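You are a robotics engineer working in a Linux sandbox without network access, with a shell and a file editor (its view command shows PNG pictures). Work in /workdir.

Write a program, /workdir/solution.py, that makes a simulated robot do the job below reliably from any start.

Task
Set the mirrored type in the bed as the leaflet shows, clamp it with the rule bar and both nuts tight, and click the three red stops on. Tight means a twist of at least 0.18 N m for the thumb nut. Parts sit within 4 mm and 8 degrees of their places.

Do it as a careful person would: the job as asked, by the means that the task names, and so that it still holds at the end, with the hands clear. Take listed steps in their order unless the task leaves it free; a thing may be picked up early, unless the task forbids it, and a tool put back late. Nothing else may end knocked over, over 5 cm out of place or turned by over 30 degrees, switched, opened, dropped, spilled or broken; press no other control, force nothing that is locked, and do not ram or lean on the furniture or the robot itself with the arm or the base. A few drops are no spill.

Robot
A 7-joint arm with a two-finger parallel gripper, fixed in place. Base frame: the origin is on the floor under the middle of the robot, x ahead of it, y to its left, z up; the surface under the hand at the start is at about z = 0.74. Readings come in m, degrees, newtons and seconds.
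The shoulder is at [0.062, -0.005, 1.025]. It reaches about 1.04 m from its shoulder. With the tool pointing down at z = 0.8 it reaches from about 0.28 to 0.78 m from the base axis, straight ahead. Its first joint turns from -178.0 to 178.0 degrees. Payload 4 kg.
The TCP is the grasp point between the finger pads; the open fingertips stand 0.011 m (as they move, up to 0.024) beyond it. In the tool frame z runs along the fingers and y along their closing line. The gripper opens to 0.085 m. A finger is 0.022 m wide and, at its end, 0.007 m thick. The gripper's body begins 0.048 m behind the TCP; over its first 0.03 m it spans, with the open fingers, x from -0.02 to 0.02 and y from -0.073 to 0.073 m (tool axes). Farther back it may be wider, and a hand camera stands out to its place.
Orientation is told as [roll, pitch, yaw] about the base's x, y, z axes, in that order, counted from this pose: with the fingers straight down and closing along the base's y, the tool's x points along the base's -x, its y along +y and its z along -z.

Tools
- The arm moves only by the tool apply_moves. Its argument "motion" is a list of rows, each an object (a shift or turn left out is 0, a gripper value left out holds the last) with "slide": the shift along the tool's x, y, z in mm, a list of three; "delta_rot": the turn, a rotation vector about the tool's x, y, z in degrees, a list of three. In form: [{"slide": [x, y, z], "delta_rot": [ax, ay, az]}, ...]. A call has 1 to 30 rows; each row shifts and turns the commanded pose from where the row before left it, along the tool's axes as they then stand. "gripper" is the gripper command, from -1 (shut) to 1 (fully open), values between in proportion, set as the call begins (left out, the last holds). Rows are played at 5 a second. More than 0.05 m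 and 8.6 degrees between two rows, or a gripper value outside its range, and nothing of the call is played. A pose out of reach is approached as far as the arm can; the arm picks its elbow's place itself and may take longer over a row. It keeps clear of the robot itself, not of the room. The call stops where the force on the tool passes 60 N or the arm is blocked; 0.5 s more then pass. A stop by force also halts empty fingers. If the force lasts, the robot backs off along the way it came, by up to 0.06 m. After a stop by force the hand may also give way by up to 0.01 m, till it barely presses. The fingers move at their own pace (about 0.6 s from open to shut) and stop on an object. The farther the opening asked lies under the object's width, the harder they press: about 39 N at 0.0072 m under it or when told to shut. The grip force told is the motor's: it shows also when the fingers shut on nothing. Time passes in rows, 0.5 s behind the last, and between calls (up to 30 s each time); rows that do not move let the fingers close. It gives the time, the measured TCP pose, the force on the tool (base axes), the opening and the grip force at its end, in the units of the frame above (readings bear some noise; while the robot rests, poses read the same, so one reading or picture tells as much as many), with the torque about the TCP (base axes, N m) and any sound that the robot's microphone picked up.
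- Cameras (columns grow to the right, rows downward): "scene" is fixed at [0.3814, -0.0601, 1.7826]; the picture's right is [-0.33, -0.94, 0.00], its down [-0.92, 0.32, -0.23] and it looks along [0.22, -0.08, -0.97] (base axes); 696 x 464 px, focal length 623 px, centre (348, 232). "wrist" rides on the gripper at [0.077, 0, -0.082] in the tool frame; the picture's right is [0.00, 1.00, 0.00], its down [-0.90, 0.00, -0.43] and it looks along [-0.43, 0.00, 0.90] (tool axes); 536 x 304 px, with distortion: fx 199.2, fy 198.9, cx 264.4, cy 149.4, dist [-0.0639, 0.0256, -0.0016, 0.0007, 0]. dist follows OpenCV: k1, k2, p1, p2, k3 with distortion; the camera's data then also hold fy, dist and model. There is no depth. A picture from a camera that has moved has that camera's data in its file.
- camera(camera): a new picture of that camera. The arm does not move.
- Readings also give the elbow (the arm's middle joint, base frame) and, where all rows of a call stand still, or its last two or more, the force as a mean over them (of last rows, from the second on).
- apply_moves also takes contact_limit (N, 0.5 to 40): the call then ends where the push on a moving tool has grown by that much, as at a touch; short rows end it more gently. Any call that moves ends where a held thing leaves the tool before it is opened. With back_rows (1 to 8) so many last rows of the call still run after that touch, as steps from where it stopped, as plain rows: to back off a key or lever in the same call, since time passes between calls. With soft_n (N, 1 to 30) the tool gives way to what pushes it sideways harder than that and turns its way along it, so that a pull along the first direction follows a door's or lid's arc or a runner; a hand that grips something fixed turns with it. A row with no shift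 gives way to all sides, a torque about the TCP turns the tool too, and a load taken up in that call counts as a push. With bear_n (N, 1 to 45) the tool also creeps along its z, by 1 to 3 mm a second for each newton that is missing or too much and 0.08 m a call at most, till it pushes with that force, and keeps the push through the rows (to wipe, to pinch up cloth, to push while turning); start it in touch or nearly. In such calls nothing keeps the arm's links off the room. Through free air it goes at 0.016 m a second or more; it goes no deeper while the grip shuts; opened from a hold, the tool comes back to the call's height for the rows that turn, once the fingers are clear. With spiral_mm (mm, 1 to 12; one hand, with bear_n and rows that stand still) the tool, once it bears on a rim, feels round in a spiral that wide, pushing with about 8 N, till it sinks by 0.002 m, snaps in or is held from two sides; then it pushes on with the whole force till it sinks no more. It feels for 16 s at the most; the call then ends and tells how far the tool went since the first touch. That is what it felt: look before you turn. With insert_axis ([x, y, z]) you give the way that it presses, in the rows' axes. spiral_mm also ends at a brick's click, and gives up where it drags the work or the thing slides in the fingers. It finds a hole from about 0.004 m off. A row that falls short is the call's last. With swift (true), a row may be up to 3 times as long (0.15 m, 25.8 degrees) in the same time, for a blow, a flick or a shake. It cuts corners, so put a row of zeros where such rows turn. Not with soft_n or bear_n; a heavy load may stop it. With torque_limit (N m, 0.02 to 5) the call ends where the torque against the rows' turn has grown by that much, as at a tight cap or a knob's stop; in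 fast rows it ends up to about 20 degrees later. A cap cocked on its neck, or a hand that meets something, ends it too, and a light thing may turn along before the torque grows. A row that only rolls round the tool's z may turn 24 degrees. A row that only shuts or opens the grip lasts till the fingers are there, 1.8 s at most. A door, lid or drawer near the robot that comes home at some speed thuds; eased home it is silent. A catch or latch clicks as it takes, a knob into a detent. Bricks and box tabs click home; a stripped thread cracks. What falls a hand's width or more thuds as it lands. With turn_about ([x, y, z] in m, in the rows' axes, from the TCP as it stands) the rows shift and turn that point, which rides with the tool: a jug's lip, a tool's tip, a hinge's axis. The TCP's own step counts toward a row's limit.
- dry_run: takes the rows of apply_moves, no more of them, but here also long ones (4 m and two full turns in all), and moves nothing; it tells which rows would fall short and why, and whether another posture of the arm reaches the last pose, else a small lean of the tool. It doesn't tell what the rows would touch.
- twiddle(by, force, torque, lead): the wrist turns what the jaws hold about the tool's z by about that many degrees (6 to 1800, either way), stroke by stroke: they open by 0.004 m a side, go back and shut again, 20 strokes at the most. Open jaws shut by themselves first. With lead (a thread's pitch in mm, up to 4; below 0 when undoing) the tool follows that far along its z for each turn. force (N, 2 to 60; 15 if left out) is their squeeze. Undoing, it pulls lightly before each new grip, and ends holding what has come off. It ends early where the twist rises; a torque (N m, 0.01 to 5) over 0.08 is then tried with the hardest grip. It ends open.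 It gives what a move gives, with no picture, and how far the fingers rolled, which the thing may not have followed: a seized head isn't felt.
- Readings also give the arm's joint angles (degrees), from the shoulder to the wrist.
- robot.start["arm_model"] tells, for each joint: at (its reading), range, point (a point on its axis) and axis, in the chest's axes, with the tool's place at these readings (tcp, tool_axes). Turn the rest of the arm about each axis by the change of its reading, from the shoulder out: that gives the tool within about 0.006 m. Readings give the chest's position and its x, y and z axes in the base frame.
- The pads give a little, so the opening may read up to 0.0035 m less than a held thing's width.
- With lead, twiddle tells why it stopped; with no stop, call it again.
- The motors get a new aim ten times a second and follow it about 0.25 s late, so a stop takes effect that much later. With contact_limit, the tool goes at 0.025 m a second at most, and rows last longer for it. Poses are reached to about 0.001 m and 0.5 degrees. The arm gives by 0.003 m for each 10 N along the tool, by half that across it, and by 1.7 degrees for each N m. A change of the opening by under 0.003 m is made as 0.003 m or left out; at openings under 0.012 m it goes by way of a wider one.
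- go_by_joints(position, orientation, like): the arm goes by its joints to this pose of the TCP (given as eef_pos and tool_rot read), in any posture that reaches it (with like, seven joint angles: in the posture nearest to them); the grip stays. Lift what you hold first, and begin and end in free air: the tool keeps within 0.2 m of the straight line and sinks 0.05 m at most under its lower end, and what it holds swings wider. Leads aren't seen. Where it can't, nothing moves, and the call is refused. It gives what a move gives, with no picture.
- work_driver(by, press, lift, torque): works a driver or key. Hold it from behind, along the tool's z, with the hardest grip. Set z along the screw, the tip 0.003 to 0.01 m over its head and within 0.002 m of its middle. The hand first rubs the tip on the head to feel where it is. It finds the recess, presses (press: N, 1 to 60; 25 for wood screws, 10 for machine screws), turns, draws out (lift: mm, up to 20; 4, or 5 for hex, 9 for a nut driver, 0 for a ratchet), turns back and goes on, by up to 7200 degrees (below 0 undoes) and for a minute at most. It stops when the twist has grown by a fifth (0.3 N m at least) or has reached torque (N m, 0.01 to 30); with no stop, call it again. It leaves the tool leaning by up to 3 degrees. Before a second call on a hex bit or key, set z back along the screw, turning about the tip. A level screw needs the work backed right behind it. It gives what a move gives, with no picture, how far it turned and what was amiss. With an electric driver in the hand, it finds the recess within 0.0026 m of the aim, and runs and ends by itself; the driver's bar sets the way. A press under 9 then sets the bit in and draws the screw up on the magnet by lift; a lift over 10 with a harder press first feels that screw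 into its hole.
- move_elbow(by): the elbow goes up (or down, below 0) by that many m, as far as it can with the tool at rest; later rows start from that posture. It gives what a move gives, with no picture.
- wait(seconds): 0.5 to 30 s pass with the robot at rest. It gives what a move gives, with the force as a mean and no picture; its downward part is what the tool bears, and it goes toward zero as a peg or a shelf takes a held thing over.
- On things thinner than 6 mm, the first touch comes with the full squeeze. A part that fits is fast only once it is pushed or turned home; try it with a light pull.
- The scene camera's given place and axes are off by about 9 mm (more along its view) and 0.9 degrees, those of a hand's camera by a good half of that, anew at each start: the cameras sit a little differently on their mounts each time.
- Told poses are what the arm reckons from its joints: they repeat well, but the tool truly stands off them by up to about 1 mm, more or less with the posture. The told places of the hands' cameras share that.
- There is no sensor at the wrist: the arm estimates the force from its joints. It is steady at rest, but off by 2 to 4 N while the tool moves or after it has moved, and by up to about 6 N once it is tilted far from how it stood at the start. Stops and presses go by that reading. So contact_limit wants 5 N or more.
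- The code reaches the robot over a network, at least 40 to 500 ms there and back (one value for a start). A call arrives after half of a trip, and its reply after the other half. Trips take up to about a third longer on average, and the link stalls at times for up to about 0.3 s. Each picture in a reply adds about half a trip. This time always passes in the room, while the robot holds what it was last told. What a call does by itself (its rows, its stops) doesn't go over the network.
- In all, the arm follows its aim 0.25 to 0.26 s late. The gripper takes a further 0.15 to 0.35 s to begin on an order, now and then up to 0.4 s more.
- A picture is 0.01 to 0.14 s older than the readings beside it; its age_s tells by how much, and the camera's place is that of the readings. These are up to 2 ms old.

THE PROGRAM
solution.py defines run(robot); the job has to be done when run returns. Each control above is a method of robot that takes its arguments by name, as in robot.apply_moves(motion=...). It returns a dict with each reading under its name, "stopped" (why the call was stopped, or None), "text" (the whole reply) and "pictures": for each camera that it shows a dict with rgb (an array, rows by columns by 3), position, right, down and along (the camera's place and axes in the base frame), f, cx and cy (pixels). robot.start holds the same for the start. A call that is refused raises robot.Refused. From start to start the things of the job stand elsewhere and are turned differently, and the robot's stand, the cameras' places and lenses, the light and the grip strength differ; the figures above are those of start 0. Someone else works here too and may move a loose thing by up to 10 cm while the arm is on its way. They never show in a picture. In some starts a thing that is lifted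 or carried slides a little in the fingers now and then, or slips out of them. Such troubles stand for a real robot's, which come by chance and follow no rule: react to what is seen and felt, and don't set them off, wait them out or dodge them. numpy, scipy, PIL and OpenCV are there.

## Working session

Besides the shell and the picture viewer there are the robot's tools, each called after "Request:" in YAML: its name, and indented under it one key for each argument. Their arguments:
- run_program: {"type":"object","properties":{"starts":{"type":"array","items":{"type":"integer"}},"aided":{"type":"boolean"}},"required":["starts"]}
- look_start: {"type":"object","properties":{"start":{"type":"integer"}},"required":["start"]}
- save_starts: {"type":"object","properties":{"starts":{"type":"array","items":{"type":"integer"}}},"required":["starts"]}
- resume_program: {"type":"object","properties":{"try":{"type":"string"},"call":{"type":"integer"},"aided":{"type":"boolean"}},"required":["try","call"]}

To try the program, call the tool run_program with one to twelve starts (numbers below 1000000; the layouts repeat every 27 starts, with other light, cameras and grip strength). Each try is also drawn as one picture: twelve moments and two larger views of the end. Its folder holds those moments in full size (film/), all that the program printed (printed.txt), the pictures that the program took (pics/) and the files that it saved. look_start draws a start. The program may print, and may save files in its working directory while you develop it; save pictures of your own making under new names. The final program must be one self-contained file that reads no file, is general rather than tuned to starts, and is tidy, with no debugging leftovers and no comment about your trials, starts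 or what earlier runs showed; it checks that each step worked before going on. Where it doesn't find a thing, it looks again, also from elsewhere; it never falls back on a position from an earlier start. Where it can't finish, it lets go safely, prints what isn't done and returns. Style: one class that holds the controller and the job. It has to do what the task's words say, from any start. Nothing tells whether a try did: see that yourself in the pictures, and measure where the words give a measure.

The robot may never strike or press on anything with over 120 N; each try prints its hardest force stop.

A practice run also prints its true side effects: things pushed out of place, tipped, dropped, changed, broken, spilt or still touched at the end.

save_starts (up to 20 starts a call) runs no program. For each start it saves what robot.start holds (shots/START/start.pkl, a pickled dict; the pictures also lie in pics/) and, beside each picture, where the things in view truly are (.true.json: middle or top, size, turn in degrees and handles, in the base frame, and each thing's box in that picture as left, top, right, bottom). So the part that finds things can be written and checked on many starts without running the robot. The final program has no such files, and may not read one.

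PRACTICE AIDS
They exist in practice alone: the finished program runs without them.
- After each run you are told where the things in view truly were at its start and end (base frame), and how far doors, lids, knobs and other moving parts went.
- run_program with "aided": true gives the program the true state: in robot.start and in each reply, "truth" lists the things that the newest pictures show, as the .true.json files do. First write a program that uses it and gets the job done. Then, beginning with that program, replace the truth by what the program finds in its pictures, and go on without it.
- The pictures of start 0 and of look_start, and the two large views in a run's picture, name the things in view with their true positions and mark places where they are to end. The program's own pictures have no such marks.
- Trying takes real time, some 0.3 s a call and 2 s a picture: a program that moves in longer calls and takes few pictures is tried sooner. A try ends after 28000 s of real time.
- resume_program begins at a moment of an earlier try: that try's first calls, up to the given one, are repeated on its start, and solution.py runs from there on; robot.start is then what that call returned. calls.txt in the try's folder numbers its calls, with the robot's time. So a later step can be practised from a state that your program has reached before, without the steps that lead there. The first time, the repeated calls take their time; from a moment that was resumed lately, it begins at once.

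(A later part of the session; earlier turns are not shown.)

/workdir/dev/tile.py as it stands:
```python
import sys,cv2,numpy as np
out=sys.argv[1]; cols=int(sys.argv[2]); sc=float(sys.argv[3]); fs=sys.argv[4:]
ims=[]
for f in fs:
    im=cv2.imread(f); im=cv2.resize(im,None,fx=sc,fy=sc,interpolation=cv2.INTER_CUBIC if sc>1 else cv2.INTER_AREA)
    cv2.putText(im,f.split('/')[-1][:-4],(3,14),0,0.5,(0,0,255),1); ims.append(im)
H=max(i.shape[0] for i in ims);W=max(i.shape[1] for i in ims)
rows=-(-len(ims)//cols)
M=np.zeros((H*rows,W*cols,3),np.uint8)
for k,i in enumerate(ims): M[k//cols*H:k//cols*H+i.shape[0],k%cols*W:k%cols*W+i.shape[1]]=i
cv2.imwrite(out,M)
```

```bash
cd /workdir/runs/042_start260/pics; python /workdir/dev/tile.py /workdir/dev/a.png 4 0.7 381_wrist.png 385_wrist.png 388_wrist.png 391_wrist.png 396_wrist.png 399_wrist.png 402_wrist.png 406_wrist.png 409_wrist.png 413_wrist.png 417_wrist.png 420_wrist.png 423_wrist.png 427_wrist.png 431_wrist.png 434_wrist.png
```

```text
(no output)
```

View /workdir/dev/a.png

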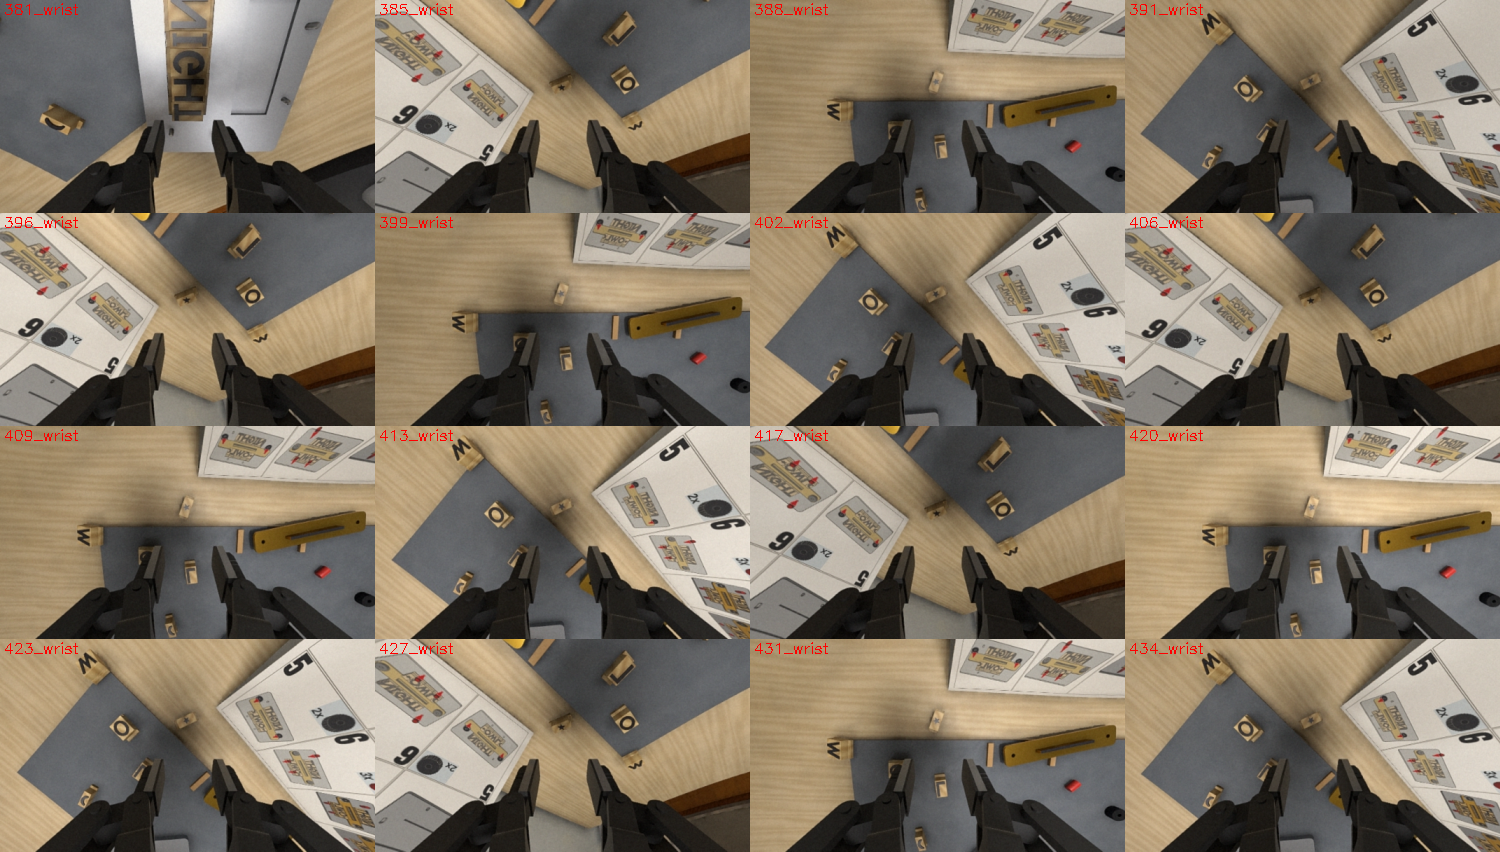

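```bash
cd /workdir/dev/src; cat f_hand.py
```

```text
    # ----------------------------------------------------------------------------------- handling

    def ease(self, tools, width, spare, things):
        """What each tool pose costs when jaws that are open by so much spare close on a width there."""
        flat = tools.reshape(-1, 4, 4)
        cost = np.where(flat[:, 2, 2] < -0.33, (flat[:, 2, 2] + 1) ** 2, np.inf)
        failures = sum((abs(flat - failed) < (0.4, 0.4, 0.4, 40)).all((1, 2)) for failed in self.failed_poses)
        cost += np.where(failures < 3, 3 * failures, np.inf)
        for back, weight in ((0, 1), (22, 1), (HOVER, 0)):
            live = np.flatnonzero(cost < np.inf)
            if len(live):
                boxes = np.vstack([hand_boxes(width + spare), hand_boxes(width if back == 0 else width + spare)[:2]])
                gap = self.clearance(flat[live] @ shift(z=-back), boxes, things)
                pads, rest = np.delete(gap, np.s_[4:13], 1).min(1), gap[:, 4:13].min(1)
                tight = np.exp(1 - np.maximum(pads, 1)) + np.exp((3 - np.maximum(rest, 3)) / 4)
                cost[live] += np.where((pads > 1) & (rest > 3), weight * tight, np.inf)
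        for back in (0, HOVER):
            live = np.flatnonzero(cost < np.inf)
            if len(live):
                cost[live] += 0.5 * self.postures(flat[live] @ shift(z=-back))[1]
        return cost.reshape(tools.shape[:-2])

    def holds(self, part, straight):
        """The best ways to take a part where it lies, for each pair of its faces and each opening of the jaws."""
        form, middle, things = part.form, middle_of(part.form, part.pose), self.things(but=[part])
        if len(form.spins) > 2:
            part.pose = part.pose @ turn(Z, bearing(part.pose[2, :3]))
        inward = np.cross(middle * (1, 1, 0), Z) / np.hypot(*middle[:2])
        # The jaws square up a part that they meet a little askew.
        askew = np.array([0] if straight or form is STOP else [0, 6, 12])
        starts = (frame(place=middle) @ turn(inward, askew) @ frame(place=-middle))[:, None] @ part.pose @ form.spins
        starts, askew = starts.reshape(-1, 4, 4), np.repeat(askew, len(form.spins))[:, None]
        holds = []
        for ways, spare in itertools.product(grasps(form, straight), (14, 8)):
            tools = starts[:, None] @ ways.poses
            costs = self.ease(tools, ways.width, spare, things) + ways.costs + (askew + 14 - spare) / 4
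            unsure = (costs < np.inf) & (askew > 0)
            if unsure.any():
                meets = self.clearance(tools[unsure], hand_boxes(ways.width + spare), [part]).min(1) < 0.5
                costs[unsure] += np.where(meets, np.inf, 0)
            good = [k for k in np.argsort(costs.min(0)) if costs[:, k].min() < np.inf]
            if good:
                holds.append(Record(width=ways.width, opening=ways.width + spare, poses=ways.poses[good],
                                    tools=tools[costs.argmin(0)[good], good], costs=costs.min(0)[good]))
        return holds

    def plan(self, part, holds, seats):
        """The best of the holds by which a part can also be put in one of the seats, if there is one."""
        best = None
        for hold in holds:
            if not best or hold.costs[0] < best.cost:
                costs = self.ease(seats[:, None] @ hold.poses, hold.width, 8, self.things(but=[part])) + hold.costs
                seat, way = np.unravel_index(costs.argmin(), costs.shape)
                if costs.min() < (best.cost if best else np.inf):
                    best = Record(cost=costs.min(), seat=seats[seat], width=hold.width, opening=hold.opening,
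                                  grip=inverse(hold.poses[way]), tool=hold.tools[way])
        return best

    def free_spots(self, part, rests, count):
        """For the level places in easy reach that have the most room: the poses in which a part fits there."""
        x, y = grid(self.board.pose[0, 3] + np.arange(-195, 100, 15), self.board.pose[1, 3] + np.arange(-390, 391, 15))
        spots = np.c_[x, y, np.zeros(len(x))]
        reach = min(np.ptp(part.form.corners, axis=0).max() / 2 + 10, 50)
        rings = np.c_[np.vstack([circle(reach, 16), circle(reach / 2, 8)]), np.zeros(24)]
        levels = self.level_at(spots[:, None] + rings)
        spots[:, 2] = levels.max(1)
        room = np.full(len(spots), 110.0)
        for thing in self.things(but=[part, self.board]):
            for low, high in thing.form.boxes:
                local = carried(inverse(thing.pose), spots)
                room = np.minimum(room, np.linalg.norm(local - np.clip(local, low, high), axis=1))
        worth = (room - 0.3 * np.maximum(abs(np.hypot(x, y) - 560) - 60, 0) - 15 * (spots[:, 2] == self.table)
                 - 0.08 * np.linalg.norm(spots - part.pose[:3, 3], axis=1))
        worth[(np.ptp(levels, axis=1) > 1) | (room < reach + 5) | (np.hypot(x, y) > 735)] = -np.inf
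        turns = np.array([turn(Z, yaw) @ rest for rest in rests for yaw in range(0, 360, 20)])
        while count and len(turns) and worth.max() > -np.inf:
            spot = spots[worth.argmax()]
            seats = laid(part.form, turns, *spot)
            fits = self.clearance(shift(z=9) @ seats, part.form.boxes, self.things(but=[part])).min(1) > 8
            worth[np.linalg.norm(spots - spot, axis=1) < (70 if fits.any() else 20)] = -np.inf
            if fits.any():
                count -= 1
                yield seats[fits]

    def plan_upright(self, part, holds):
        """A way to stand a part where it can then be taken from straight above, whichever way round is needed."""
        faces = part.form.pinches[0]
        tools = faces.pose @ DOWN @ turn(Z, (0, 180)) @ shift(z=2 - fingertip(faces.width))
        for seats in self.free_spots(part, part.form.rests[:1], 3):
            takes = (self.ease(seats[:, None] @ tools, faces.width, 20, self.things(but=[part])) < np.inf).sum(1)
            handy = seats[takes * len(part.form.spins) >= 2]
            plan = self.plan(part, holds, handy) if len(handy) else None
            if plan:
                return plan
        return None

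    def plan_regrasp(self, part):
        """A way to put a part down upright in easy reach, or else so that it can be set upright from there."""
        holds, pose = self.holds(part, False), part.pose
        plan, detours = self.plan_upright(part, holds), []
        if plan:
            return plan
        on_its_side, otherwise = (self.free_spots(part, part.form.rests[some], 3) for some in np.s_[1:3, 3:])
        for seats in itertools.chain(on_its_side, otherwise):
            plans = filter(None, (self.plan(part, holds, some) for some in np.array_split(seats, min(len(seats), 8))))
            for plan in sorted(plans, key=lambda plan: plan.cost)[:3]:
                part.pose = plan.seat
                onward = self.plan_upright(part, self.holds(part, False))
                part.pose = pose
                if onward:
                    return plan
                detours.append(plan)
        return detours[0] if detours else None

    def last_look(self, part):
        """Looks at a part from just over it; gives how far it lies off, or None if it is not as thought."""
        view, others = self.picture(), self.things(but=[part])
        guesses = [(part.form, part.pose)]
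        if part.form.kind == "block" and lean(part.pose[:3, 2]) < 45:
            guesses += [(block.form, part.pose @ turn(Z, spin)) for block in self.blocks if block.seat is None
                        for spin in (0, 180)[block is part:3 - len(block.form.spins)]]
        if part is self.bar:
            guesses += [(BAR, part.pose @ slide) for slide in BAR_SLIDES if abs(slide[0, 3]) > 10]
        fit, *rivals = [self.fit(*guess, [view], (1.5, 1.5, 1.5, 3, 3, 3), screens=others) for guess in guesses]
        offset = (middle_of(part.form, fit.pose) - middle_of(part.form, part.pose)) * (1, 1, 0)
        DBG('hover', part.name, step_of(inverse(part.pose) @ fit.pose), round(max([r.proof for r in rivals], default=0), 1), fit=fit, views=[view])
        confirmed = part.last_seen is not None and np.linalg.norm(middle_of(part.form, part.pose) - part.last_seen) < 3
        least, lead = (0.3, 1.2) if confirmed else (0.5, 0.3)
        if fit.share < least or any(rival.proof > fit.proof + lead for rival in rivals) or np.linalg.norm(offset) > 4:
            return self.lose(part)
        if part.form is STOP and (self.bore_darkness(fit.pose, [view])[1] or 0) > 0.3:
            part.way_known = False
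            return None
        if np.linalg.norm(step_of(inverse(part.pose) @ fit.pose)[3:]) > 4:
            part.pose = fit.pose
            return None
        return offset

    def pick(self, part, plan):
        """Takes a part as planned; tells whether it is in the hand."""
        self.set_opening(plan.opening)
        if not self.travel(plan.tool @ shift(z=-HOVER), [plan.tool]):
            DBG('no way')
            self.failed_poses.append(plan.tool)
            return False
        offset = self.last_look(part)
        if offset is None:
            return False
        tool = frame(place=offset) @ plan.tool
        self.move(tool @ shift(z=-24))
        self.move(tool, 5, contact_limit=9)
        self.untouched = False
        miss = step_of(inverse(tool) @ self.tool)
        if np.linalg.norm(miss[:3]) < 2.5:
            self.set_opening(0)
            DBG('closed', miss, round(self.opening, 1), plan.width)
            if abs(self.opening + 1 - plan.width) < 3:
                slid = (inverse(self.tool) @ tool)[:3, 3] * (1, 0, 1)
                self.held, self.held_width, self.grip = part, plan.width, frame(place=slid) @ plan.grip
                if self.nudge(12 * Z, 6):
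                    self.nudge(25 * Z, 15)
                return self.still_held()
            self.set_opening(plan.opening)
        DBG('missed', miss, self.reply['stopped'])
        self.failed_poses.append(plan.tool)
        self.move(self.tool @ shift(z=-HOVER))
        self.lose(part)
        return False

    def still_held(self):
        if self.held and abs(self.opening + 1 - self.held_width) > 3.5:
            DBG('dropped', self.held.name, self.opening, self.reply['stopped'])
            self.held.pose = self.tool @ self.grip
            self.lose(self.held)
            self.held = None
        return self.held is not None

    def see_held(self, view, give):
        """Measures how the part sits in the jaws, where it may have slid; tells whether it was seen."""
        form, pose = self.held.form, view.tool @ self.grip

        def credit(fit):
            """A single view can't tell a slide along its rays, so one has to be paid for with proof."""
            slide = (middle_of(form, fit.pose) - middle_of(form, pose)) @ view.tool[:3, :3]
            turned = np.linalg.norm(step_of(inverse(pose) @ fit.pose)[3:])
            return fit.proof - abs(slide) @ (0.3, 0.3, 0.15) - 0.06 * turned

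        depths, pitches = grid((0, 4, 8), (0, -12, 12))
        guesses = view.tool @ shift(z=depths) @ turn(Y, pitches) @ self.grip
        fit = max((self.fit(form, guess, [view], give) for guess in guesses), key=credit)
        DBG('held', step_of(inverse(pose) @ fit.pose), fit=fit, views=[view], grip=self.grip)
        if fit.share > 0.32:
            self.grip = inverse(view.tool) @ fit.pose
        return fit.share > 0.32

    def let_go(self):
        """Opens the jaws a little and draws the hand back."""
        part, self.held = self.held, None
        part.pose = self.tool @ self.grip
        self.set_opening(self.held_width + 8)
        self.move(self.tool @ shift(z=-15), 6)
        self.move(self.tool @ shift(z=-25))

    def lower(self, height):
        """Goes straight down till the tool is at a height or meets something; gives how far it is still above."""
        for _ in range(3):
            before = self.tool[2, 3]
            if self.nudge((height - 0.8 - before) * Z, 3, contact_limit=6) or before - self.tool[2, 3] < 0.8:
                break
            if self.tool[2, 3] < height + 1 or not self.still_held():
                break
            self.nudge(0.5 * Z)
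        return self.tool[2, 3] - height

    def put_down(self, seat):
        """Sets the held part down on a free spot; tells whether the hand is empty."""
        arrived = self.travel(shift(z=30) @ seat @ inverse(self.grip), [seat @ inverse(self.grip)])
        if self.still_held() and arrived:
            self.see_held(self.picture(), (2, 2, 2, 4, 4, 4))
            tool = seat @ inverse(self.grip)
            self.move(shift(z=8) @ tool)
            above = self.lower(tool[2, 3])
            DBG('put', round(above, 1), self.force)
            if self.still_held() and above < 5:
                part = self.held
                self.let_go()
                part.pose = shift(*(part.pose - seat)[:2, 3]) @ seat
                if 5 < lean(seat[:3, 2]) < 45:
                    self.lose(part)
        if self.still_held():
            self.failed_poses.append(seat @ inverse(self.grip))
        return not self.held

    def set_aside(self):
        """Frees the hand: puts down what it holds, as it holds it, wherever there is room."""
        part = self.held
        up = (self.tool @ self.grip)[2, :3]
        rest = max(part.form.rests, key=lambda rest: rest[2, :3] @ up + 0.3 * rest[2, 2])
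        for seats in self.free_spots(part, [rest], 4):
            costs = self.ease(shift(z=1.5) @ seats @ inverse(self.grip), self.held_width, 8, self.things())
            if costs.min() < np.inf and self.put_down(seats[costs.argmin()]):
                return
        self.lower(self.table)
        if self.still_held():
            self.let_go()
            self.lose(part)

    def fetch(self, part, seat):
        """Gets a part into the hand so that it can go to its seat in the bed; gives that seat, spun to suit."""
        for _ in range(20):
            self.seek(part)
            if part.form is STOP and not part.way_known:
                self.find_bore(part)
                continue
            plan = self.plan(part, self.holds(part, True), self.bed.pose @ seat @ part.form.spins)
            if plan:
                if self.pick(part, plan):
                    return inverse(self.bed.pose) @ plan.seat
                continue
            plan = self.plan_regrasp(part)
            DBG('regrasp', part.name, plan and (round(plan.cost, 1), plan.width, lean(-plan.tool[:3, 2]).round(), plan.seat[:3, 3].round(), lean(plan.seat[:3, 2]).round()))
            if not plan:
                self.make_room(part)
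            elif self.pick(part, plan) and not self.put_down(plan.seat):
                self.set_aside()
        raise RuntimeError(f"the {part.name} could not be taken")

    def plan_shove(self, part):
        """A pose behind a part from which the shut fingertips push it to where it can be taken, and their way."""
        pose, things, plans = part.pose, self.things(but=[part]), []
        points, middle = carried(pose, part.form.corners), middle_of(part.form, pose)
        heights, sides = grid(np.arange(points[:, 2].min() + 2, points[:, 2].max() - 2.5, 0.5), (90, -90))
        for heading in range(0, 360, 15):
            way = turn(Z, heading)[:3, 0]
            path = frame(place=np.outer((5, 15, 30), way) + 2 * Z) @ pose
            if self.clearance(path, part.form.boxes, things).min() > 0.5:
                behind = middle + (((points - middle) @ way).min() - 11) * way
                tools = shift(*behind[:2], heights + fingertip(0)) @ turn(Z, heading + sides) @ DOWN
                costs = sum(self.ease(frame(place=far * way) @ tools, 0, 0, things) for far in (0, 17, 34))
                costs += 0.3 * (heights - heights[0]) + 0.2 * np.linalg.norm(behind - middle)
                plans.append(Record(cost=costs.min(), tool=tools[costs.argmin()], way=34 * way, end=path[-1]))
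        for plan in sorted(plans, key=lambda plan: plan.cost)[:8]:
            part.pose = shift(z=-2) @ plan.end
            onward = plan.cost < np.inf and self.plan_regrasp(part)
            part.pose = pose
            if onward:
                return plan
        return None

    def neighbours(self, part):
        """The loose parts that lie near enough to be in the hand's way, the nearest first."""
        others = [other for other in self.loose() if other is not part and other.pose is not None]
        own = solids(part.pose, part.form.boxes)
        apart = [gaps(own, solids(other.pose, other.form.boxes)).min() for other in others]
        return [others[k] for k in np.argsort(apart) if apart[k] < 60]

    def make_room(self, part):
        """Pushes a part that the jaws can't get at into the open, or else moves a neighbour away."""
        shove = self.plan_shove(part)
        DBG('shove', part.name, shove and (round(shove.cost, 1), shove.way.round(), shove.tool[:3, 3].round(1)))
        if shove:
            self.set_opening(0)
            if self.travel(shift(z=30) @ shove.tool, [shove.tool]):
                self.untouched = False
                if self.lower(shove.tool[2, 3] + 0.8) < 1.5:
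                    self.nudge(shove.way, 2, contact_limit=9)
                DBG('shoved', self.tool[:3, 3].round(1), self.reply['stopped'])
                self.nudge(30 * Z - 0.1 * shove.way, 8)
            self.set_opening(40)
        else:
            for other in self.neighbours(part):
                plan = self.plan_regrasp(other)
                if plan:
                    if self.pick(other, plan) and not self.put_down(plan.seat):
                        self.set_aside()
                    break
        self.lose(part)
```

```bash
cd /workdir/dev/src; cat e_find.py
```

```text
    # ------------------------------------------------------------------------------------ finding

    def overview(self):
        """Finds the bed and its board from high up, and then measures the bed from close by."""
        level = self.table + BOARD_THICKNESS
        top = level + BED_THICKNESS
        for heading, height in ((90, 400), (270, 400), (180, 450)):
            views = [view for y in (-80, 160) for view in self.look_at((600, y, self.table), height, heading)]
            if (views and self.locate(self.board, turn(Z, np.arange(-12, 13, 1.5)), views, (610, 50, level), (120, 280))
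                    and self.locate(self.bed, turn(Z, np.arange(0, 180, 3)), views, (550, 50, top), (180, 280))):
                self.walls.pose = shift(*self.board.pose[:3, 3])
                if self.calibrate():
                    return views
        raise RuntimeError("the bed was not found")

    def locate(self, thing, turns, views, middle, span, form=None):
        """Finds a big thing that stands on the level, within a window round the middle."""
        form = form or thing.form
        (scores, poses), = self.search([(form, frame(place=middle) @ turns)], views, np.array(middle, float), span, 4)
        fit = self.fit(form, poses[scores.argmax()], views, (8, 8, 3, 0.5, 0.5, 3), (6, 4, 3, 2))
        DBG('locate', form.kind, step_of(fit.pose).round(1), round(fit.share, 2), fit.count)
        thing.pose = fit.pose
        return fit.share > 0.3

    def calibrate(self):
        """Fits the camera's mount and the bed's pose together, to views from all round; tells whether they fit."""
        views = [view for heading, distance, slant in ((90, 200, 15), (140, 230, 35), (180, 190, 10), (220, 230, 35),
                                                       (270, 200, 15), (320, 260, 20), (40, 260, 20))
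                 for view in self.look_at(self.bed.pose[:3, 3], distance, heading, slant)]
        fits = []
        for flip in (0, 180):
            self.mount = MOUNT
            pose = prior = self.bed.pose @ turn(Z, flip)
            for reach in (14, 10, 7, 5, 3, 2, 1.5):
                matches = [self.match(BED_RIM if reach > 6 else BED, pose, view, reach) for view in views]
                pose = self.adjust(pose, matches, prior, (10, 10, 5, 0.3, 0.3, 5), reach / 3, True)
            fits.append((self.judge(BED, pose, views), self.mount))
        fit, self.mount = max(fits, key=lambda pair: pair[0].mark_share)
        DBG('calib', len(views), step_of(fit.pose).round(2), step_of(inverse(MOUNT) @ self.mount).round(2),
            [(round(f.share, 2), round(f.mark_share, 2)) for f, _ in fits], views=views)
        if fit.share < 0.35:
            self.mount = MOUNT
            return False
        self.bed.pose = fit.pose
        self.table = fit.pose[2, 3] - BED_THICKNESS - BOARD_THICKNESS
        return True

    def sweep(self, reach, distance):
        """Pictures of the whole work area, from two sides."""
        x, y = self.board.pose[:2, 3]
        views = [view for heading, way in ((90, 1), (270, -1)) for offset in np.arange(-reach, reach + 1, 110)
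                 for view in self.look_at((x + 20 * way, y + way * offset, self.table), distance, heading)]
        if not views:
            raise RuntimeError("the arm could not get over the work")
        return views

    def find_surroundings(self, views):
        """Measures the board and the leaflet, which the hand has to keep off; tells whether the leaflet was seen."""
        level = shift(*self.board.pose[:2, 3], self.table + BOARD_THICKNESS) @ turn(Z, bearing(self.board.pose[:3, 0]))
        self.board.pose = self.fit(BOARD, level, views, (8, 8, 0.01, 0.01, 0.01, 2), (9, 6, 4, 2), [self.bed]).pose
        self.locate(self.leaflet, turn(Z, np.arange(-21, 22, 3)) @ turn(Y, -LEAFLET_LEAN), views,
                    self.board.pose[:3, 3] + (250, 0, -3), (90, 260), LEAFLET_FOOT)
        fit = self.fit(LEAFLET, self.leaflet.pose, views, (5, 5, 5, 2, 3, 2), (9, 6, 4, 2))
        DBG('leaflet', step_of(fit.pose).round(1), round(fit.share, 2), fit.count, step_of(self.board.pose))
        self.leaflet.pose = fit.pose
        return fit.share > 0.25

    def level_at(self, points):
        """The height of the table, the board, the bed or the forme under each point."""
        levels = np.full(points.shape[:-1], self.table)
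        floors = [(self.board, 0), (self.bed, 0), (self.bar, BAR_THICKNESS), *((block, 23) for block in self.blocks)]
        for thing, top in floors:
            if thing is self.board or thing is self.bed or thing.seat is not None:
                levels = np.where(over(thing, points), thing.pose[2, 3] + top, levels)
        return levels

    def mosaic(self, views, middle, half):
        """Maps a level window: gives its points, its colours, and how much edges of all directions crowd there."""
        steps = (np.array(half) / 1.5).astype(int)
        points = middle + 1.5 * np.dstack(np.meshgrid(*[np.arange(-n, n + 1) for n in (*steps, 0)], indexing="ij"))
        colour = crowd = total = 0
        for view in views:
            patch, known = self.from_above(view, middle, steps, 1.5)
            shade = np.log(cv2.GaussianBlur(patch, (0, 0), 0.7) + 40)
            rows, columns = (cv2.Sobel(shade, cv2.CV_32F, *order) / 8 for order in ((0, 1), (1, 0)))
            a, b, c = (rows * rows).mean(2), (rows * columns).mean(2), (columns * columns).mean(2)
            sharp = known * (a + c) / ((a + c) ** 2 + 0.03 ** 4)
            a, b, c, seen = (cv2.GaussianBlur(np.float32(layer), (0, 0), 4.7)
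                             for layer in (a * sharp, b * sharp, c * sharp, known))
            ray = points - (view.tool @ self.mount)[:3, 3]
            weight = known * seen ** 4 * (ray[..., 2] ** 2 / (ray ** 2).sum(-1)) ** 2
            crowd += weight * ((a + c) / 2 - np.hypot((a - c) / 2, b))
            colour, total = colour + weight[..., None] * patch, total + weight
        total = total + 0.05
        free = carried(inverse(self.leaflet.pose), points)
        free = (free[..., 2] > 12) | (abs(free[..., 1]) > 230)
        return points, free[..., None] * colour / total[..., None], free * crowd / total

    def best_views(self, views, point, count=4):
        """The views that show a point largest, spread over several sides."""
        round_it = point + 22 * np.array([X, Y, -X, -Y])
        rays = np.array([(view.tool @ self.mount)[:3, 3] - point for view in views])
        distance = np.linalg.norm(rays, axis=1)
        worth = np.array([self.in_sight(view, round_it)[1].mean() ** 3 for view in views]) / distance ** 2
        sides, chosen = rays / distance[:, None], []
        while len(chosen) < count and worth.max() > 1e-6:
            chosen.append(worth.argmax())
            worth = worth * np.clip(np.linalg.norm(sides - sides[chosen[-1]], axis=1), 0, 0.7)
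        return [views[k] for k in chosen]

    def ways_to_lie(self, form, point):
        """The poses in which a part may rest over a point: flat on each level there, or tilted over a step."""
        ring = np.c_[circle(24, 24), np.zeros(24)]
        levels = self.level_at(point + ring)
        yaws = turn(Z, np.arange(0, 180 if len(form.spins) > 1 else 360, 7.5))
        turns = np.concatenate([rest[None] if len(form.spins) > 2 and rest[2, 2] > 0.9 else
                                (yaws if rest[2, 2] > 0.9 else turn(Z, np.arange(0, 360, 10))) @ rest
                                for rest in form.rests[:3 if self.untouched else None]])
        poses = [laid(form, turns, *point[:2], self.table + rise) for rise in np.unique(np.round(levels - self.table))]
        uphill = (levels - levels.mean()) @ ring
        if np.ptp(levels) > 1 and uphill.any():
            axis = np.cross(uphill / np.linalg.norm(uphill), Z)
            poses += [laid(form, turn(axis, tilt) @ turns, *point[:2], levels.min() + (form.kind == "nut") * 0.1 * tilt)
                      for tilt in (14, 26, 38, 52)[:3 + (form.kind == "nut")]]
        return np.concatenate(poses)

    def identify(self, forms, point, views):
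        """Fits each of the shapes to whatever lies near a point; gives the fits, the best first."""
        middle = np.r_[point[:2], self.level_at(point[None])[0] + 13]
        views = self.best_views(views, middle)
        if not views:
            return []
        results = self.search([(form, self.ways_to_lie(form, middle)) for form in forms], views, middle, (16, 16), 2)
        fits = []
        for form, (scores, poses) in zip(forms, results):
            tried, best = [], max(rival.max() for other, (rival, _) in zip(forms, results) if other.kind == form.kind)
            for k in np.argsort(-scores)[:30]:
                if len(tried) < (4 if scores[k] > 0.85 * best else 1) and scores[k] > 0.55 * best and all(
                        np.linalg.norm(step_of(inverse(pose) @ poses[k])) > 25 for pose in tried):
                    tried.append(poses[k])
            fits += [self.fit(form, pose, views) for pose in tried]
        fits += [self.fit(fit.form, fit.pose, views, reaches=(6, 5, 4, 3, 2, 1.5))
                 for fit in sorted(fits, key=lambda fit: -fit.proof)[:5]]
        return sorted(fits, key=lambda fit: -fit.proof)

    def find_bar(self, views, points, colour):
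        """Looks for the bar where a strip of its size is yellowest."""
        yellow = np.float32(np.log((colour[::2, ::2, 1] + 15) / (colour[::2, ::2, 2] + 15)))
        yellow = np.clip(yellow - np.percentile(yellow, 80), 0, 0.5)
        across, along = np.mgrid[-36:37, -36:37] * 3
        strips = [np.float32((abs(across * np.cos(a) + along * np.sin(a)) < 105)
                             & (abs(along * np.cos(a) - across * np.sin(a)) < 17))
                  for a in np.radians(np.arange(0, 180, 4))]
        scores = np.array([cv2.filter2D(yellow, -1, strip / strip.sum(), borderType=cv2.BORDER_CONSTANT)
                           for strip in strips])
        step, row, column = np.unravel_index(scores.argmax(), scores.shape)
        point = points[2 * row, 2 * column]
        slopes, rises = ((-3, 0, 3), (0, 9, 17)) if self.untouched else ((-12, -6, 0, 6, 12), (0, 9, 21, 30, 40))
        yaws, rolls, pitches = grid(4 * step + np.arange(-6, 7, 1.5), np.arange(-40, 41, 10), slopes)
        turns = turn(Z, yaws) @ turn(Y, pitches) @ turn(X, rolls)
        poses = np.concatenate([laid(BAR, turns, *point[:2], self.table + rise) for rise in rises])
        ends = [point + way * turn(Z, 4 * step)[:3, 0] for way in (-70, 70)]
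        views = [view for end in ends for view in self.best_views(views, end, 3)]
        (scores, poses), = self.search([(BAR, poses)], views, point, (20, 20), 2.5)

        def best_fit(guesses):
            fits = (self.fit(BAR, guess, views, (8, 5, 5, 15, 4, 4), (5, 4, 3, 2, 1.5)) for guess in guesses)
            return max(fits, key=lambda fit: fit.proof)

        return best_fit(best_fit(poses[np.argsort(-scores)[:6]]).pose @ BAR_SLIDES)

    def hue_fits(self, fit, views):
        """Whether the colour where a fit puts a part is that part's: red, grey or wooden."""
        spots = carried(fit.pose, 0.4 * fit.form.middle + 0.6 * fit.form.corners)
        colours = [sampled(view.rgb, at[None])[0][seen] for view in views for at, seen in [self.in_sight(view, spots)]]
        red, green, blue = np.log(np.concatenate(colours).mean(0) + 15)
        fit.hue = np.round([red - green, red - blue], 2)
        return fit.form.kind == ("stop" if red - green > 0.45 else "block" if red - blue > 0.2 else "nut")

    def recognise(self, forms, point, views):
        """The believable fits of the shapes at a point, the best first."""
        views = self.best_views(views, point)
        return [fit for fit in self.identify(forms, point, views) if fit.share > 0.45 and self.hue_fits(fit, views)]

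    def loose(self):
        return [part for part in self.parts if part.seat is None and part is not self.held]

    def lose(self, part):
        if part.pose is not None:
            part.last_seen = middle_of(part.form, part.pose)
        part.pose = part.seat = None
        part.way_known = part.fast = False

    def take_stock(self, views, middle, half):
        """Checks the loose parts that the views show, then looks for the missing ones in a window."""
        for part in [part for part in self.loose() if part.pose is not None]:
            fit = self.fit(part.form, part.pose, self.best_views(views, middle_of(part.form, part.pose)) or views[:1],
                           screens=self.things(but=[part]))
            if fit.count > 0.8 * len(part.form.edges):
                part.pose = fit.pose
                if fit.share < 0.5:
                    DBG('gone', part.name, fit=fit)
                    self.lose(part)
        points, colour, crowd = self.mosaic(views, np.r_[middle[:2], self.table + 16], half)

        def covered(things):
            return np.any([(abs(carried(inverse(thing.pose), points) - thing.form.middle)
                            < np.ptp(thing.form.corners, axis=0) / 2 + 12).all(-1) for thing in things], axis=0)

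        if self.bar.pose is None:
            fit = self.find_bar(views, points, colour)
            DBG('bar', fit=fit)
            self.bar.pose = fit.pose if fit.share > 0.5 else None
        crowd[covered(part for part in self.loose() if part.pose is not None)] = 0
        crowd[covered(self.seated())] *= 0.5
        crowd[self.level_at(points) > self.board.pose[2, 3]] *= 0.3 if self.untouched else 0.7
        crowd = cv2.GaussianBlur(crowd, (0, 0), 3)
        small = [part for part in self.loose() if part is not self.bar]
        forms = list({id(part.form): part.form for part in small}.values())
        for _ in range(40):
            if crowd.max() < 0.05 or all(part.pose is not None for part in small):
                break
            point = points[np.unravel_index(crowd.argmax(), crowd.shape)]
            crowd[np.linalg.norm(points - point, axis=-1) < 14] = 0
            fits = self.recognise(forms, point, views)
            if fits and fits[0].share > 0.55 and fits[0].form.kind == "block" and not self.is_plain(fits):
                DBG('doubt', fits=fits[:3])
                fits = self.recognise(forms, middle_of(fits[0].form, fits[0].pose), self.inspect(fits[0]) or views)
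            DBG('peak', point.round(), fits=fits[:2])
            missing = [part for part in small if part.pose is None]
            if fits and fits[0].form.kind == "block" and self.is_plain(fits):
                missing = [part for part in small if part.form is fits[0].form]
            fits = [fit for fit in fits if fit.share > 0.55 and fit.proof > 0.8 * fits[0].proof
                    and any(part.form is fit.form for part in missing) and self.lies_free(fit)]
            if fits:
                next(part for part in missing if part.form is fits[0].form).pose = fits[0].pose
                crowd[covered(fits[:1])] = 0

    def seek(self, part):
        """Looks for a missing part: first round where it was, then everywhere."""
        if part.pose is None and part.last_seen is not None:
            spot = np.r_[part.last_seen[:2], self.table]
            views = self.look_round(spot, 270, 15)
            DBG('seek', part.name, spot, views=views, state=state(self))
            if views:
                self.take_stock(views, spot, (250, 250) if part is self.bar else (150, 150))
        for reach, distance in SWEEPS:
            if part.pose is None:
                self.take_stock(self.sweep(reach, distance), self.board.pose[:3, 3] + (25, 0, 0), (330, reach + 80))
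        if part.pose is None:
            raise RuntimeError(f"the {part.name} was not found")

    @staticmethod
    def is_plain(fits):
        """Whether the best fit of a block is good and well ahead of any other block or way round."""
        rivals = [fit.proof for fit in fits if fit.form is not fits[0].form or min(
            np.linalg.norm(step_of(inverse(fits[0].pose @ spin) @ fit.pose)[3:]) for spin in fit.form.spins) > 45]
        return fits[0].share > 0.6 and fits[0].mark_share > 0.55 and max(rivals, default=0) < 0.9 * fits[0].proof

    def lies_free(self, fit):
        """Whether a fit has a place of its own, on or just over what lies there."""
        others = self.things(but=[self.board, self.leaflet])
        low = carried(fit.pose, fit.form.corners)[:, 2].min() - self.level_at(middle_of(fit.form, fit.pose)[None])[0]
        return self.clearance(fit.pose[None], fit.form.boxes, others).min() > -5 and low < 15

    def inspect(self, thing):
        """Close pictures of a thing, from two sides of its z axis if that points sideways."""
        middle, axis = middle_of(thing.form, thing.pose), thing.pose[:3, 2]
        aims = [(bearing(-axis) + side, 45) for side in (-25, 25)] if lean(axis) > 50 else [(120, 20), (240, 20)]
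        return [view for heading, slant in [*aims, (aims[0][0] + 100, 15)]
                for view in self.look_at(middle, 140, heading, slant)]

    def bore_darkness(self, pose, views):
        """How much darker than its rim the middle of a stop's foot, and of its top, looks; None if unseen."""
        ends = []
        for z, way in ((0, -1), (STOP_HEIGHT, 1)):
            spots = carried(pose, np.c_[np.vstack([circle(1.2, 8), circle(5, 16)]), np.full(24, z)])
            shades = []
            for view in views:
                ray = (view.tool @ self.mount)[:3, 3] - spots.mean(0)
                at, seen = self.in_sight(view, spots)
                if seen.all() and way * pose[:3, 2] @ ray > 0.4 * np.linalg.norm(ray):
                    red = sampled(view.rgb, at[None])[0, :, 0] + 10
                    shades.append(1 - red[:8].mean() / np.median(red[8:]))
            ends.append(np.mean(shades) if shades else None)
        return ends

    def find_bore(self, stop):
        """Turns a stop's pose so that its foot is the end with the bore."""
        middle, axis = middle_of(STOP, stop.pose), stop.pose[:3, 2]
        views = []
        for aside in (0, 35):
            aims = [(180, 10)] if abs(axis[2]) > 0.7 else [(bearing(axis) + aside + end, 50) for end in (0, 180)]
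            views += [view for heading, slant in aims for view in self.look_at(middle, 130, heading, slant)]
            fit = self.fit(STOP, stop.pose, views) if views else None
            if not fit or fit.share < 0.5:
                return self.lose(stop)
            foot, top = (0.2 if end is None else end for end in self.bore_darkness(fit.pose, views))
            DBG('bore', foot, top, fit=fit, views=views)
            if abs(foot - top) > 0.1:
                break
        stop.pose = fit.pose if foot > top else fit.pose @ shift(z=STOP_HEIGHT) @ turn(X, 180)
        stop.way_known = True
```

```bash
cd /workdir/dev/src; cat g_job.py
```

```text
    # ---------------------------------------------------------------------------------------- job

    def seated(self):
        return [part for part in self.parts if part.seat is not None]

    def move_bed(self, pose):
        self.bed.pose = pose
        for part in self.seated():
            part.pose = pose @ part.seat

    def find_bed(self):
        """Finds the bed anew, with all that sits in it, after it has been moved."""
        middle = self.bed.pose[:3, 3]
        views = self.look_round(middle, 300, 20)
        tilts, yaws = grid((-6, -3, 0, 3, 6), bearing(self.bed.pose[:3, 0]) + np.arange(-60, 61, 2))
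        moved = Record(form=BED)
        DBG('find bed', views=views, state=state(self))
        if not views or not self.locate(moved, turn(Y, tilts) @ turn(Z, yaws), views, middle, (130, 130)):
            raise RuntimeError("the bed was lost from sight")
        self.move_bed(moved.pose)
        self.move_bed(self.fit(BED, moved.pose, views, (2, 2, 2, 2, 2, 1), screens=self.seated()).pose)
        if np.linalg.norm(self.bed.pose[:3, 3] - middle) < 2:
            self.bed_share *= 0.7

    def sight_bed(self, views, give, screens=()):
        """The bed's pose by the views, as it creeps under the work; None, and a new search, if it isn't there."""
        bed = self.fit(BED, self.bed.pose, views, give, screens=[*self.seated(), *screens])
        DBG('bed', step_of(inverse(self.bed.pose) @ bed.pose), round(bed.share, 2), bed.count)
        return bed.pose if bed.share > self.bed_share else self.find_bed()

    def line_up(self, seat, height):
        """Brings the held part over its seat and looks at both; gives the tool's pose for that seat."""
        tool = self.bed.pose @ seat @ inverse(self.grip)
        if not self.travel(shift(z=height) @ tool, [tool]) or not self.still_held():
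            return None
        view = self.picture()
        if not self.see_held(view, (2, 0.3, 0.7, 0.3, 1.7, 0.3)):
            return None
        load = Record(form=self.held.form, pose=view.tool @ self.grip)
        bed = self.sight_bed([view], (0.7, 0.7, 0.2, 0.03, 0.03, 0.2), [load])
        if bed is None:
            return None
        self.move_bed(between(self.bed.pose, bed, 0.4))
        tool = bed @ seat @ inverse(self.grip)
        room = self.clearance(tool[None], hand_boxes(self.held_width), self.things()).min()
        return tool if room > -0.3 and lean(-tool[:3, 2]) < 8 else None

    def feed_in(self, tool, slack):
        """Lowers the held part to its seat, feeling round for the opening if it meets a rim."""
        above = self.lower(tool[2, 3])
        DBG('lowered', round(above, 1), step_of(inverse(tool) @ self.tool), self.force)
        if above > slack and self.still_held():
            self.play([{}] * 3, bear_n=9, spiral_mm=3)
            DBG('spiral', step_of(inverse(tool) @ self.tool), self.reply['stopped'])
            self.move(frame(tool[:3, :3], self.tool[:3, 3]), 1)
            if self.still_held() and slack < self.tool[2, 3] - tool[2, 3] < above - 1.5:
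                self.lower(tool[2, 3])
        return self.still_held() and self.tool[2, 3] - tool[2, 3] < slack

    def insert_block(self, seat):
        """Comes down beside the block's place, goes over to the neighbour, sinks in, and closes up the row."""
        tool = self.line_up(seat, 27)
        if tool is None:
            return False
        ahead = self.bed.pose[:3, 0]
        first = seat[0, 3] + self.held.form.width / 2 > POCKET[0] / 2 - 1
        beside = frame(place=7 * Z - 3 * ahead) @ tool
        self.move(shift(z=20) @ beside)
        self.move(beside, 5, contact_limit=9)
        self.trim(beside, 0.6)
        self.nudge((1 if first else 3) * ahead)
        if not self.feed_in(tool, 1.8):
            return False
        self.nudge(1.2 * Z + (max(ahead @ (tool - self.tool)[:3, 3], 0) + 1.8) * ahead, 1)
        DBG('closed up', step_of(inverse(self.bed.pose @ seat) @ self.tool @ self.grip), self.force)
        self.nudge(-1.2 * ahead)
        self.let_go()
        return True

    def insert_bar(self, seat):
        tool = self.line_up(seat, 28)
        if tool is None:
            return False
        self.move(shift(z=19) @ tool, 5)
        self.trim(shift(z=19) @ tool, 0.5)
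        if not self.feed_in(tool, 4.5):
            return False
        self.see_held(self.picture(), (1, 0.3, 0.7, 0.3, 3, 0.3))
        if lean((self.tool @ self.grip)[:3, 2]) > 3:
            return False
        self.let_go()
        return True

    def twist(self, angle, torque):
        """Turns the nut between the jaws; gives how far the fingers went and the twist that stopped them."""
        self.note(self.robot.twiddle(by=float(angle), force=15, lead=float(np.copysign(PITCH, angle)), torque=torque))
        DBG('twiddle', angle, torque, step_of(inverse(self.bed.pose) @ self.tool)[:3], self.reply.get('fingers rolled'), self.reply['stopped'], self.reply.get('heard'))
        why = self.reply["stopped"] or ""
        slip = re.search(r"about ([\d.]+) N m", why)
        return abs(self.reply.get("fingers rolled", 0)), float(slip[1]) if slip else torque * ("twist" in why)

    def straddle(self, seat, angle):
        """Brings the open jaws down round a nut on its stud, with room left to follow it through an angle."""
        nut = self.bed.pose @ seat
        height = fingertip(25) + 2 + PITCH * angle / 360
        if self.opening < 31:
            self.set_opening(37)
        heading = bearing((inverse(nut) @ self.tool)[:3, 0]) + 180
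        self.move(nut @ shift(z=height) @ turn(Z, heading) @ DOWN, 4, contact_limit=9)
        return (inverse(nut) @ self.tool)[2, 3] < height + 3

    def turn_over(self):
        """Lays down a nut that slid past the thread: it is the wrong way up, and will be fetched as such."""
        nut = self.held
        self.set_aside()
        if nut.pose is not None:
            nut.pose = nut.pose @ shift(z=NUT_HEIGHT) @ turn(X, 180)
        return False

    def start_nut(self, seat):
        """Slips the nut over the stud's tip and runs it down to just over the bar, which one tight nut would tip."""
        tool = self.line_up(seat, 25)
        if tool is None:
            return False
        self.move(shift(z=14) @ tool, 5)
        self.trim(shift(z=14) @ tool, 0.6)
        if not self.feed_in(shift(z=THREAD - 3) @ tool, 5.5):
            return False
        if self.tool[2, 3] - tool[2, 3] < THREAD - 2.7:
            self.nudge(25 * Z, 4)
            return self.turn_over()
        left, angle = 360 * (THREAD - 0.3) / PITCH, 480
        for _ in range(8):
            turned, felt = self.twist(angle, 0.3)
            left -= turned
            if left < 30 or felt and left < 360:
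                break
            if felt:
                left += self.twist(-120, 0.5)[0]
            angle = min(left, 720)
            self.straddle(seat, angle)
        self.grip = inverse(self.tool) @ self.bed.pose @ seat
        self.let_go()
        return True

    def tighten(self, nut, torques):
        """Tries the torques on a nut till it holds one of them; gives the twist that it held."""
        tools = nut.pose @ turn(Z, np.arange(0, 360, 30)) @ shift(z=fingertip(25) + 3) @ DOWN
        joints, strains = self.postures(tools)
        tool = tools[(strains + abs(joints[:, 6]) / 100).argmin()]
        self.set_opening(39)
        if not self.travel(shift(z=30) @ tool, [tool]):
            return 0
        bed = self.sight_bed([self.picture()], (2, 2, 0.2, 0.03, 0.03, 1))
        if bed is None:
            return 0
        self.move_bed(bed)
        felt = 0
        for torque in torques:
            if not felt and self.straddle(nut.seat, 360):
                felt = self.twist(480 if torque <= SNUG else 240, torque)[1]
        self.nudge(30 * Z, 8)
        return felt

    def rocking(self, point):
        """How the bed, where it overhangs the board, tips down to the table when it is pressed at a point."""
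        outline = carried(self.bed.pose, BED_RIM.edges[:, AT])
        load = (2 * point + self.bed.pose[:3, 3]) / 3 * (1, 1, 0) + self.board.pose[2, 3] * Z
        levers = np.c_[(outline - load)[:, :2], np.ones(len(outline))]
        rest = linprog(Z, -levers, BOARD_THICKNESS * ~over(self.board, outline), bounds=(None, None))
        along_x, along_y, rise = rest.x if rest.success else np.zeros(3)
        return pose_of(np.r_[load + rise * Z, np.degrees([along_y, -along_x, 0])]) @ frame(place=-load)

    def press(self, tool, force):
        """Pushes on from a pose, following the bed as it tips, till something clicks or the force is reached."""
        tipped = self.rocking(tool[:3, 3]) @ tool
        drop, aim, clicked = max((tool - tipped)[2, 3], 1), self.tool, False
        for pushed in range(round((tool - aim)[2, 3]) + 2, 36, 2):
            share = np.clip(((tool - self.tool)[2, 3] + 1) / drop, 0, 1)
            touch = between(tool, tipped, share)
            goal = touch @ shift(z=pushed - share * drop)
            self.move(self.tool @ inverse(aim) @ goal, 2)
            aim, clicked = goal, any(sound in str(self.reply.get("heard")) for sound in ("snap", "click"))
            DBG('press', self.reply.get('heard'), pushed, self.force, step_of(inverse(self.bed.pose) @ self.tool)[:3], round(self.opening, 1), round(drop, 1), round(lean(-self.tool[:3, 2]), 1))
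            if clicked or self.force[2] > force:
                break
        self.play(self.rows(self.tool @ inverse(aim) @ np.array([touch, tool]), 3) + [{}])
        return clicked

    def click_stop(self, seat):
        """Pushes the stop onto its pin; where it jams in the jaws, the fingertips press it home."""
        tool = self.line_up(seat, 25)
        if tool is None:
            return False
        self.move(shift(z=12) @ tool, 5)
        self.trim(shift(z=12) @ tool, 0.6)
        if not self.feed_in(tool, 3.5):
            return False
        stop = self.held
        stop.fast = self.press(frame(self.tool[:3, :3], (*self.tool[:2, 3], tool[2, 3] + 1)), 22)
        self.let_go()
        for force in (32, 45):
            if not stop.fast and self.sits(stop, seat @ shift(z=1), [self.picture()]):
                top = self.bed.pose @ seat @ shift(z=STOP_HEIGHT + 1 + fingertip(0))
                tool = frame(place=top[:3, 3]) @ turn(Z, bearing(self.tool[:3, 0]) + 180) @ DOWN
                self.set_opening(0)
                self.move(shift(z=3) @ tool, 5, contact_limit=9)
                stop.fast = self.press(tool, force)
                self.nudge(15 * Z, 8)
                self.set_opening(30)
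        return True

    def sits(self, part, seat, views):
        """Whether the views show a part in its seat."""
        pose = self.bed.pose @ seat
        others = [other for other in self.seated() if other is not part]
        fit = self.fit(part.form, pose, views, (1.5, 1.5, 1, 3, 3, 3), screens=others)
        miss = step_of(inverse(pose) @ fit.pose)
        DBG('sits', part.name, miss, fit=fit, views=views[:1] if len(views) == 1 else [], seat=pose)
        return fit.share > 0.3 and (abs(miss) < (2.5, 2.5, 2.5, 3.5, 5, 5.5)).all()

    def install(self, part, seat, insert):
        """Takes a part to its seat, again and again till it is seen to sit there."""
        if part.seat is not None:
            return
        self.failed_poses = []
        for _ in range(7):
            spun = self.fetch(part, seat)
            for _ in range(3):
                inserted = self.still_held() and insert(spun)
                if inserted or not self.still_held():
                    break
                self.nudge(20 * Z, 5)
            else:
                self.set_aside()
                self.lose(part)
            if inserted:
                if self.sits(part, spun, [self.picture()]) or self.sits(part, spun, self.inspect(part)):
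                    part.seat, part.pose = spun, self.bed.pose @ spun
                    DBG('DONE', part.name, self.reply['time_s'], state=state(self))
                    return
                self.lose(part)
        raise RuntimeError(f"the {part.name} would not go into its place")

    def all_sit(self):
        """Looks the forme over from three sides; a part that is not in its seat counts as loose again."""
        views = self.look_round(self.bed.pose[:3, 3], 190, 15)
        bed = self.sight_bed(views, (2, 2, 0.5, 0.2, 0.2, 1))
        if bed is not None:
            self.move_bed(bed)
        amiss = [part for part in self.seated()
                 if not self.sits(part, part.seat, views) and not self.sits(part, part.seat, self.inspect(part))]
        for part in amiss:
            self.lose(part)
        return not amiss

    def survey(self):
        """Finds all that stands and lies on the table."""
        views = self.overview()
        for reach, distance in SWEEPS:
            sweep = self.sweep(reach, distance)
            if self.find_surroundings(views + sweep):
                break
        else:
            raise RuntimeError("the leaflet was not found")
        DBG('sweep', views=sweep, state=state(self))
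        self.take_stock(sweep, self.board.pose[:3, 3] + (45, 0, 0), (300, 520))
        DBG('survey', self.reply['time_s'], state=state(self))

    def set_type(self):
        for y, names in ROWS.items():
            edge = POCKET[0] / 2
            for name in names:
                block, = [block for block in self.blocks if block.form is BLOCKS[name]]
                self.install(block, shift(edge - block.form.width / 2, y, -POCKET_DEPTH), self.insert_block)
                edge -= block.form.width + 0.1

    def clamp(self):
        """Lays the bar on and tightens the nuts in turn, lightly first, till both hold well over the twist asked."""
        self.install(self.bar, shift(z=BAR_SEAT), self.insert_bar)
        for nut, stud in zip(self.nuts, STUDS):
            self.install(nut, shift(*stud, BAR_SEAT + BAR_THICKNESS), self.start_nut)
        for _ in range(2):
            for torques in ([SNUG] * 3, (FIRM, TIGHT), (FIRM, TIGHT, TIGHT)):
                for nut in self.nuts:
                    nut.fast = self.tighten(nut, torques) >= TIGHT
            if all(nut.fast for nut in self.nuts):
                break
        DBG('DONE', 'tight', self.reply['time_s'], state=state(self))

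    def click_stops(self):
        for stop, pin in zip(self.stops, PINS):
            self.install(stop, shift(*pin), self.click_stop)

    def work(self):
        try:
            self.survey()
            for step in (self.set_type, self.clamp, self.click_stops):
                step()
                if not self.all_sit():
                    step()
        except (RuntimeError, self.robot.Refused) as trouble:
            print(f"Stopped: {trouble}.")
            if self.still_held():
                self.set_aside()
        self.move(self.raised(self.tool, 100), 30)
        undone = [f"{part.name} not in place" for part in self.loose()]
        undone += [f"{part.name} not fast" for part in self.nuts + self.stops if not part.fast]
        print("Not done: " + ", ".join(undone) if undone else "The type is set and clamped, and the stops are on.")


def run(robot):
    Typesetter(robot).work()
```

Request:
save_starts:
  starts: [260]

```text
shots/260: start.pkl, pics/000_scene.true.json, pics/000_wrist.true.json
```

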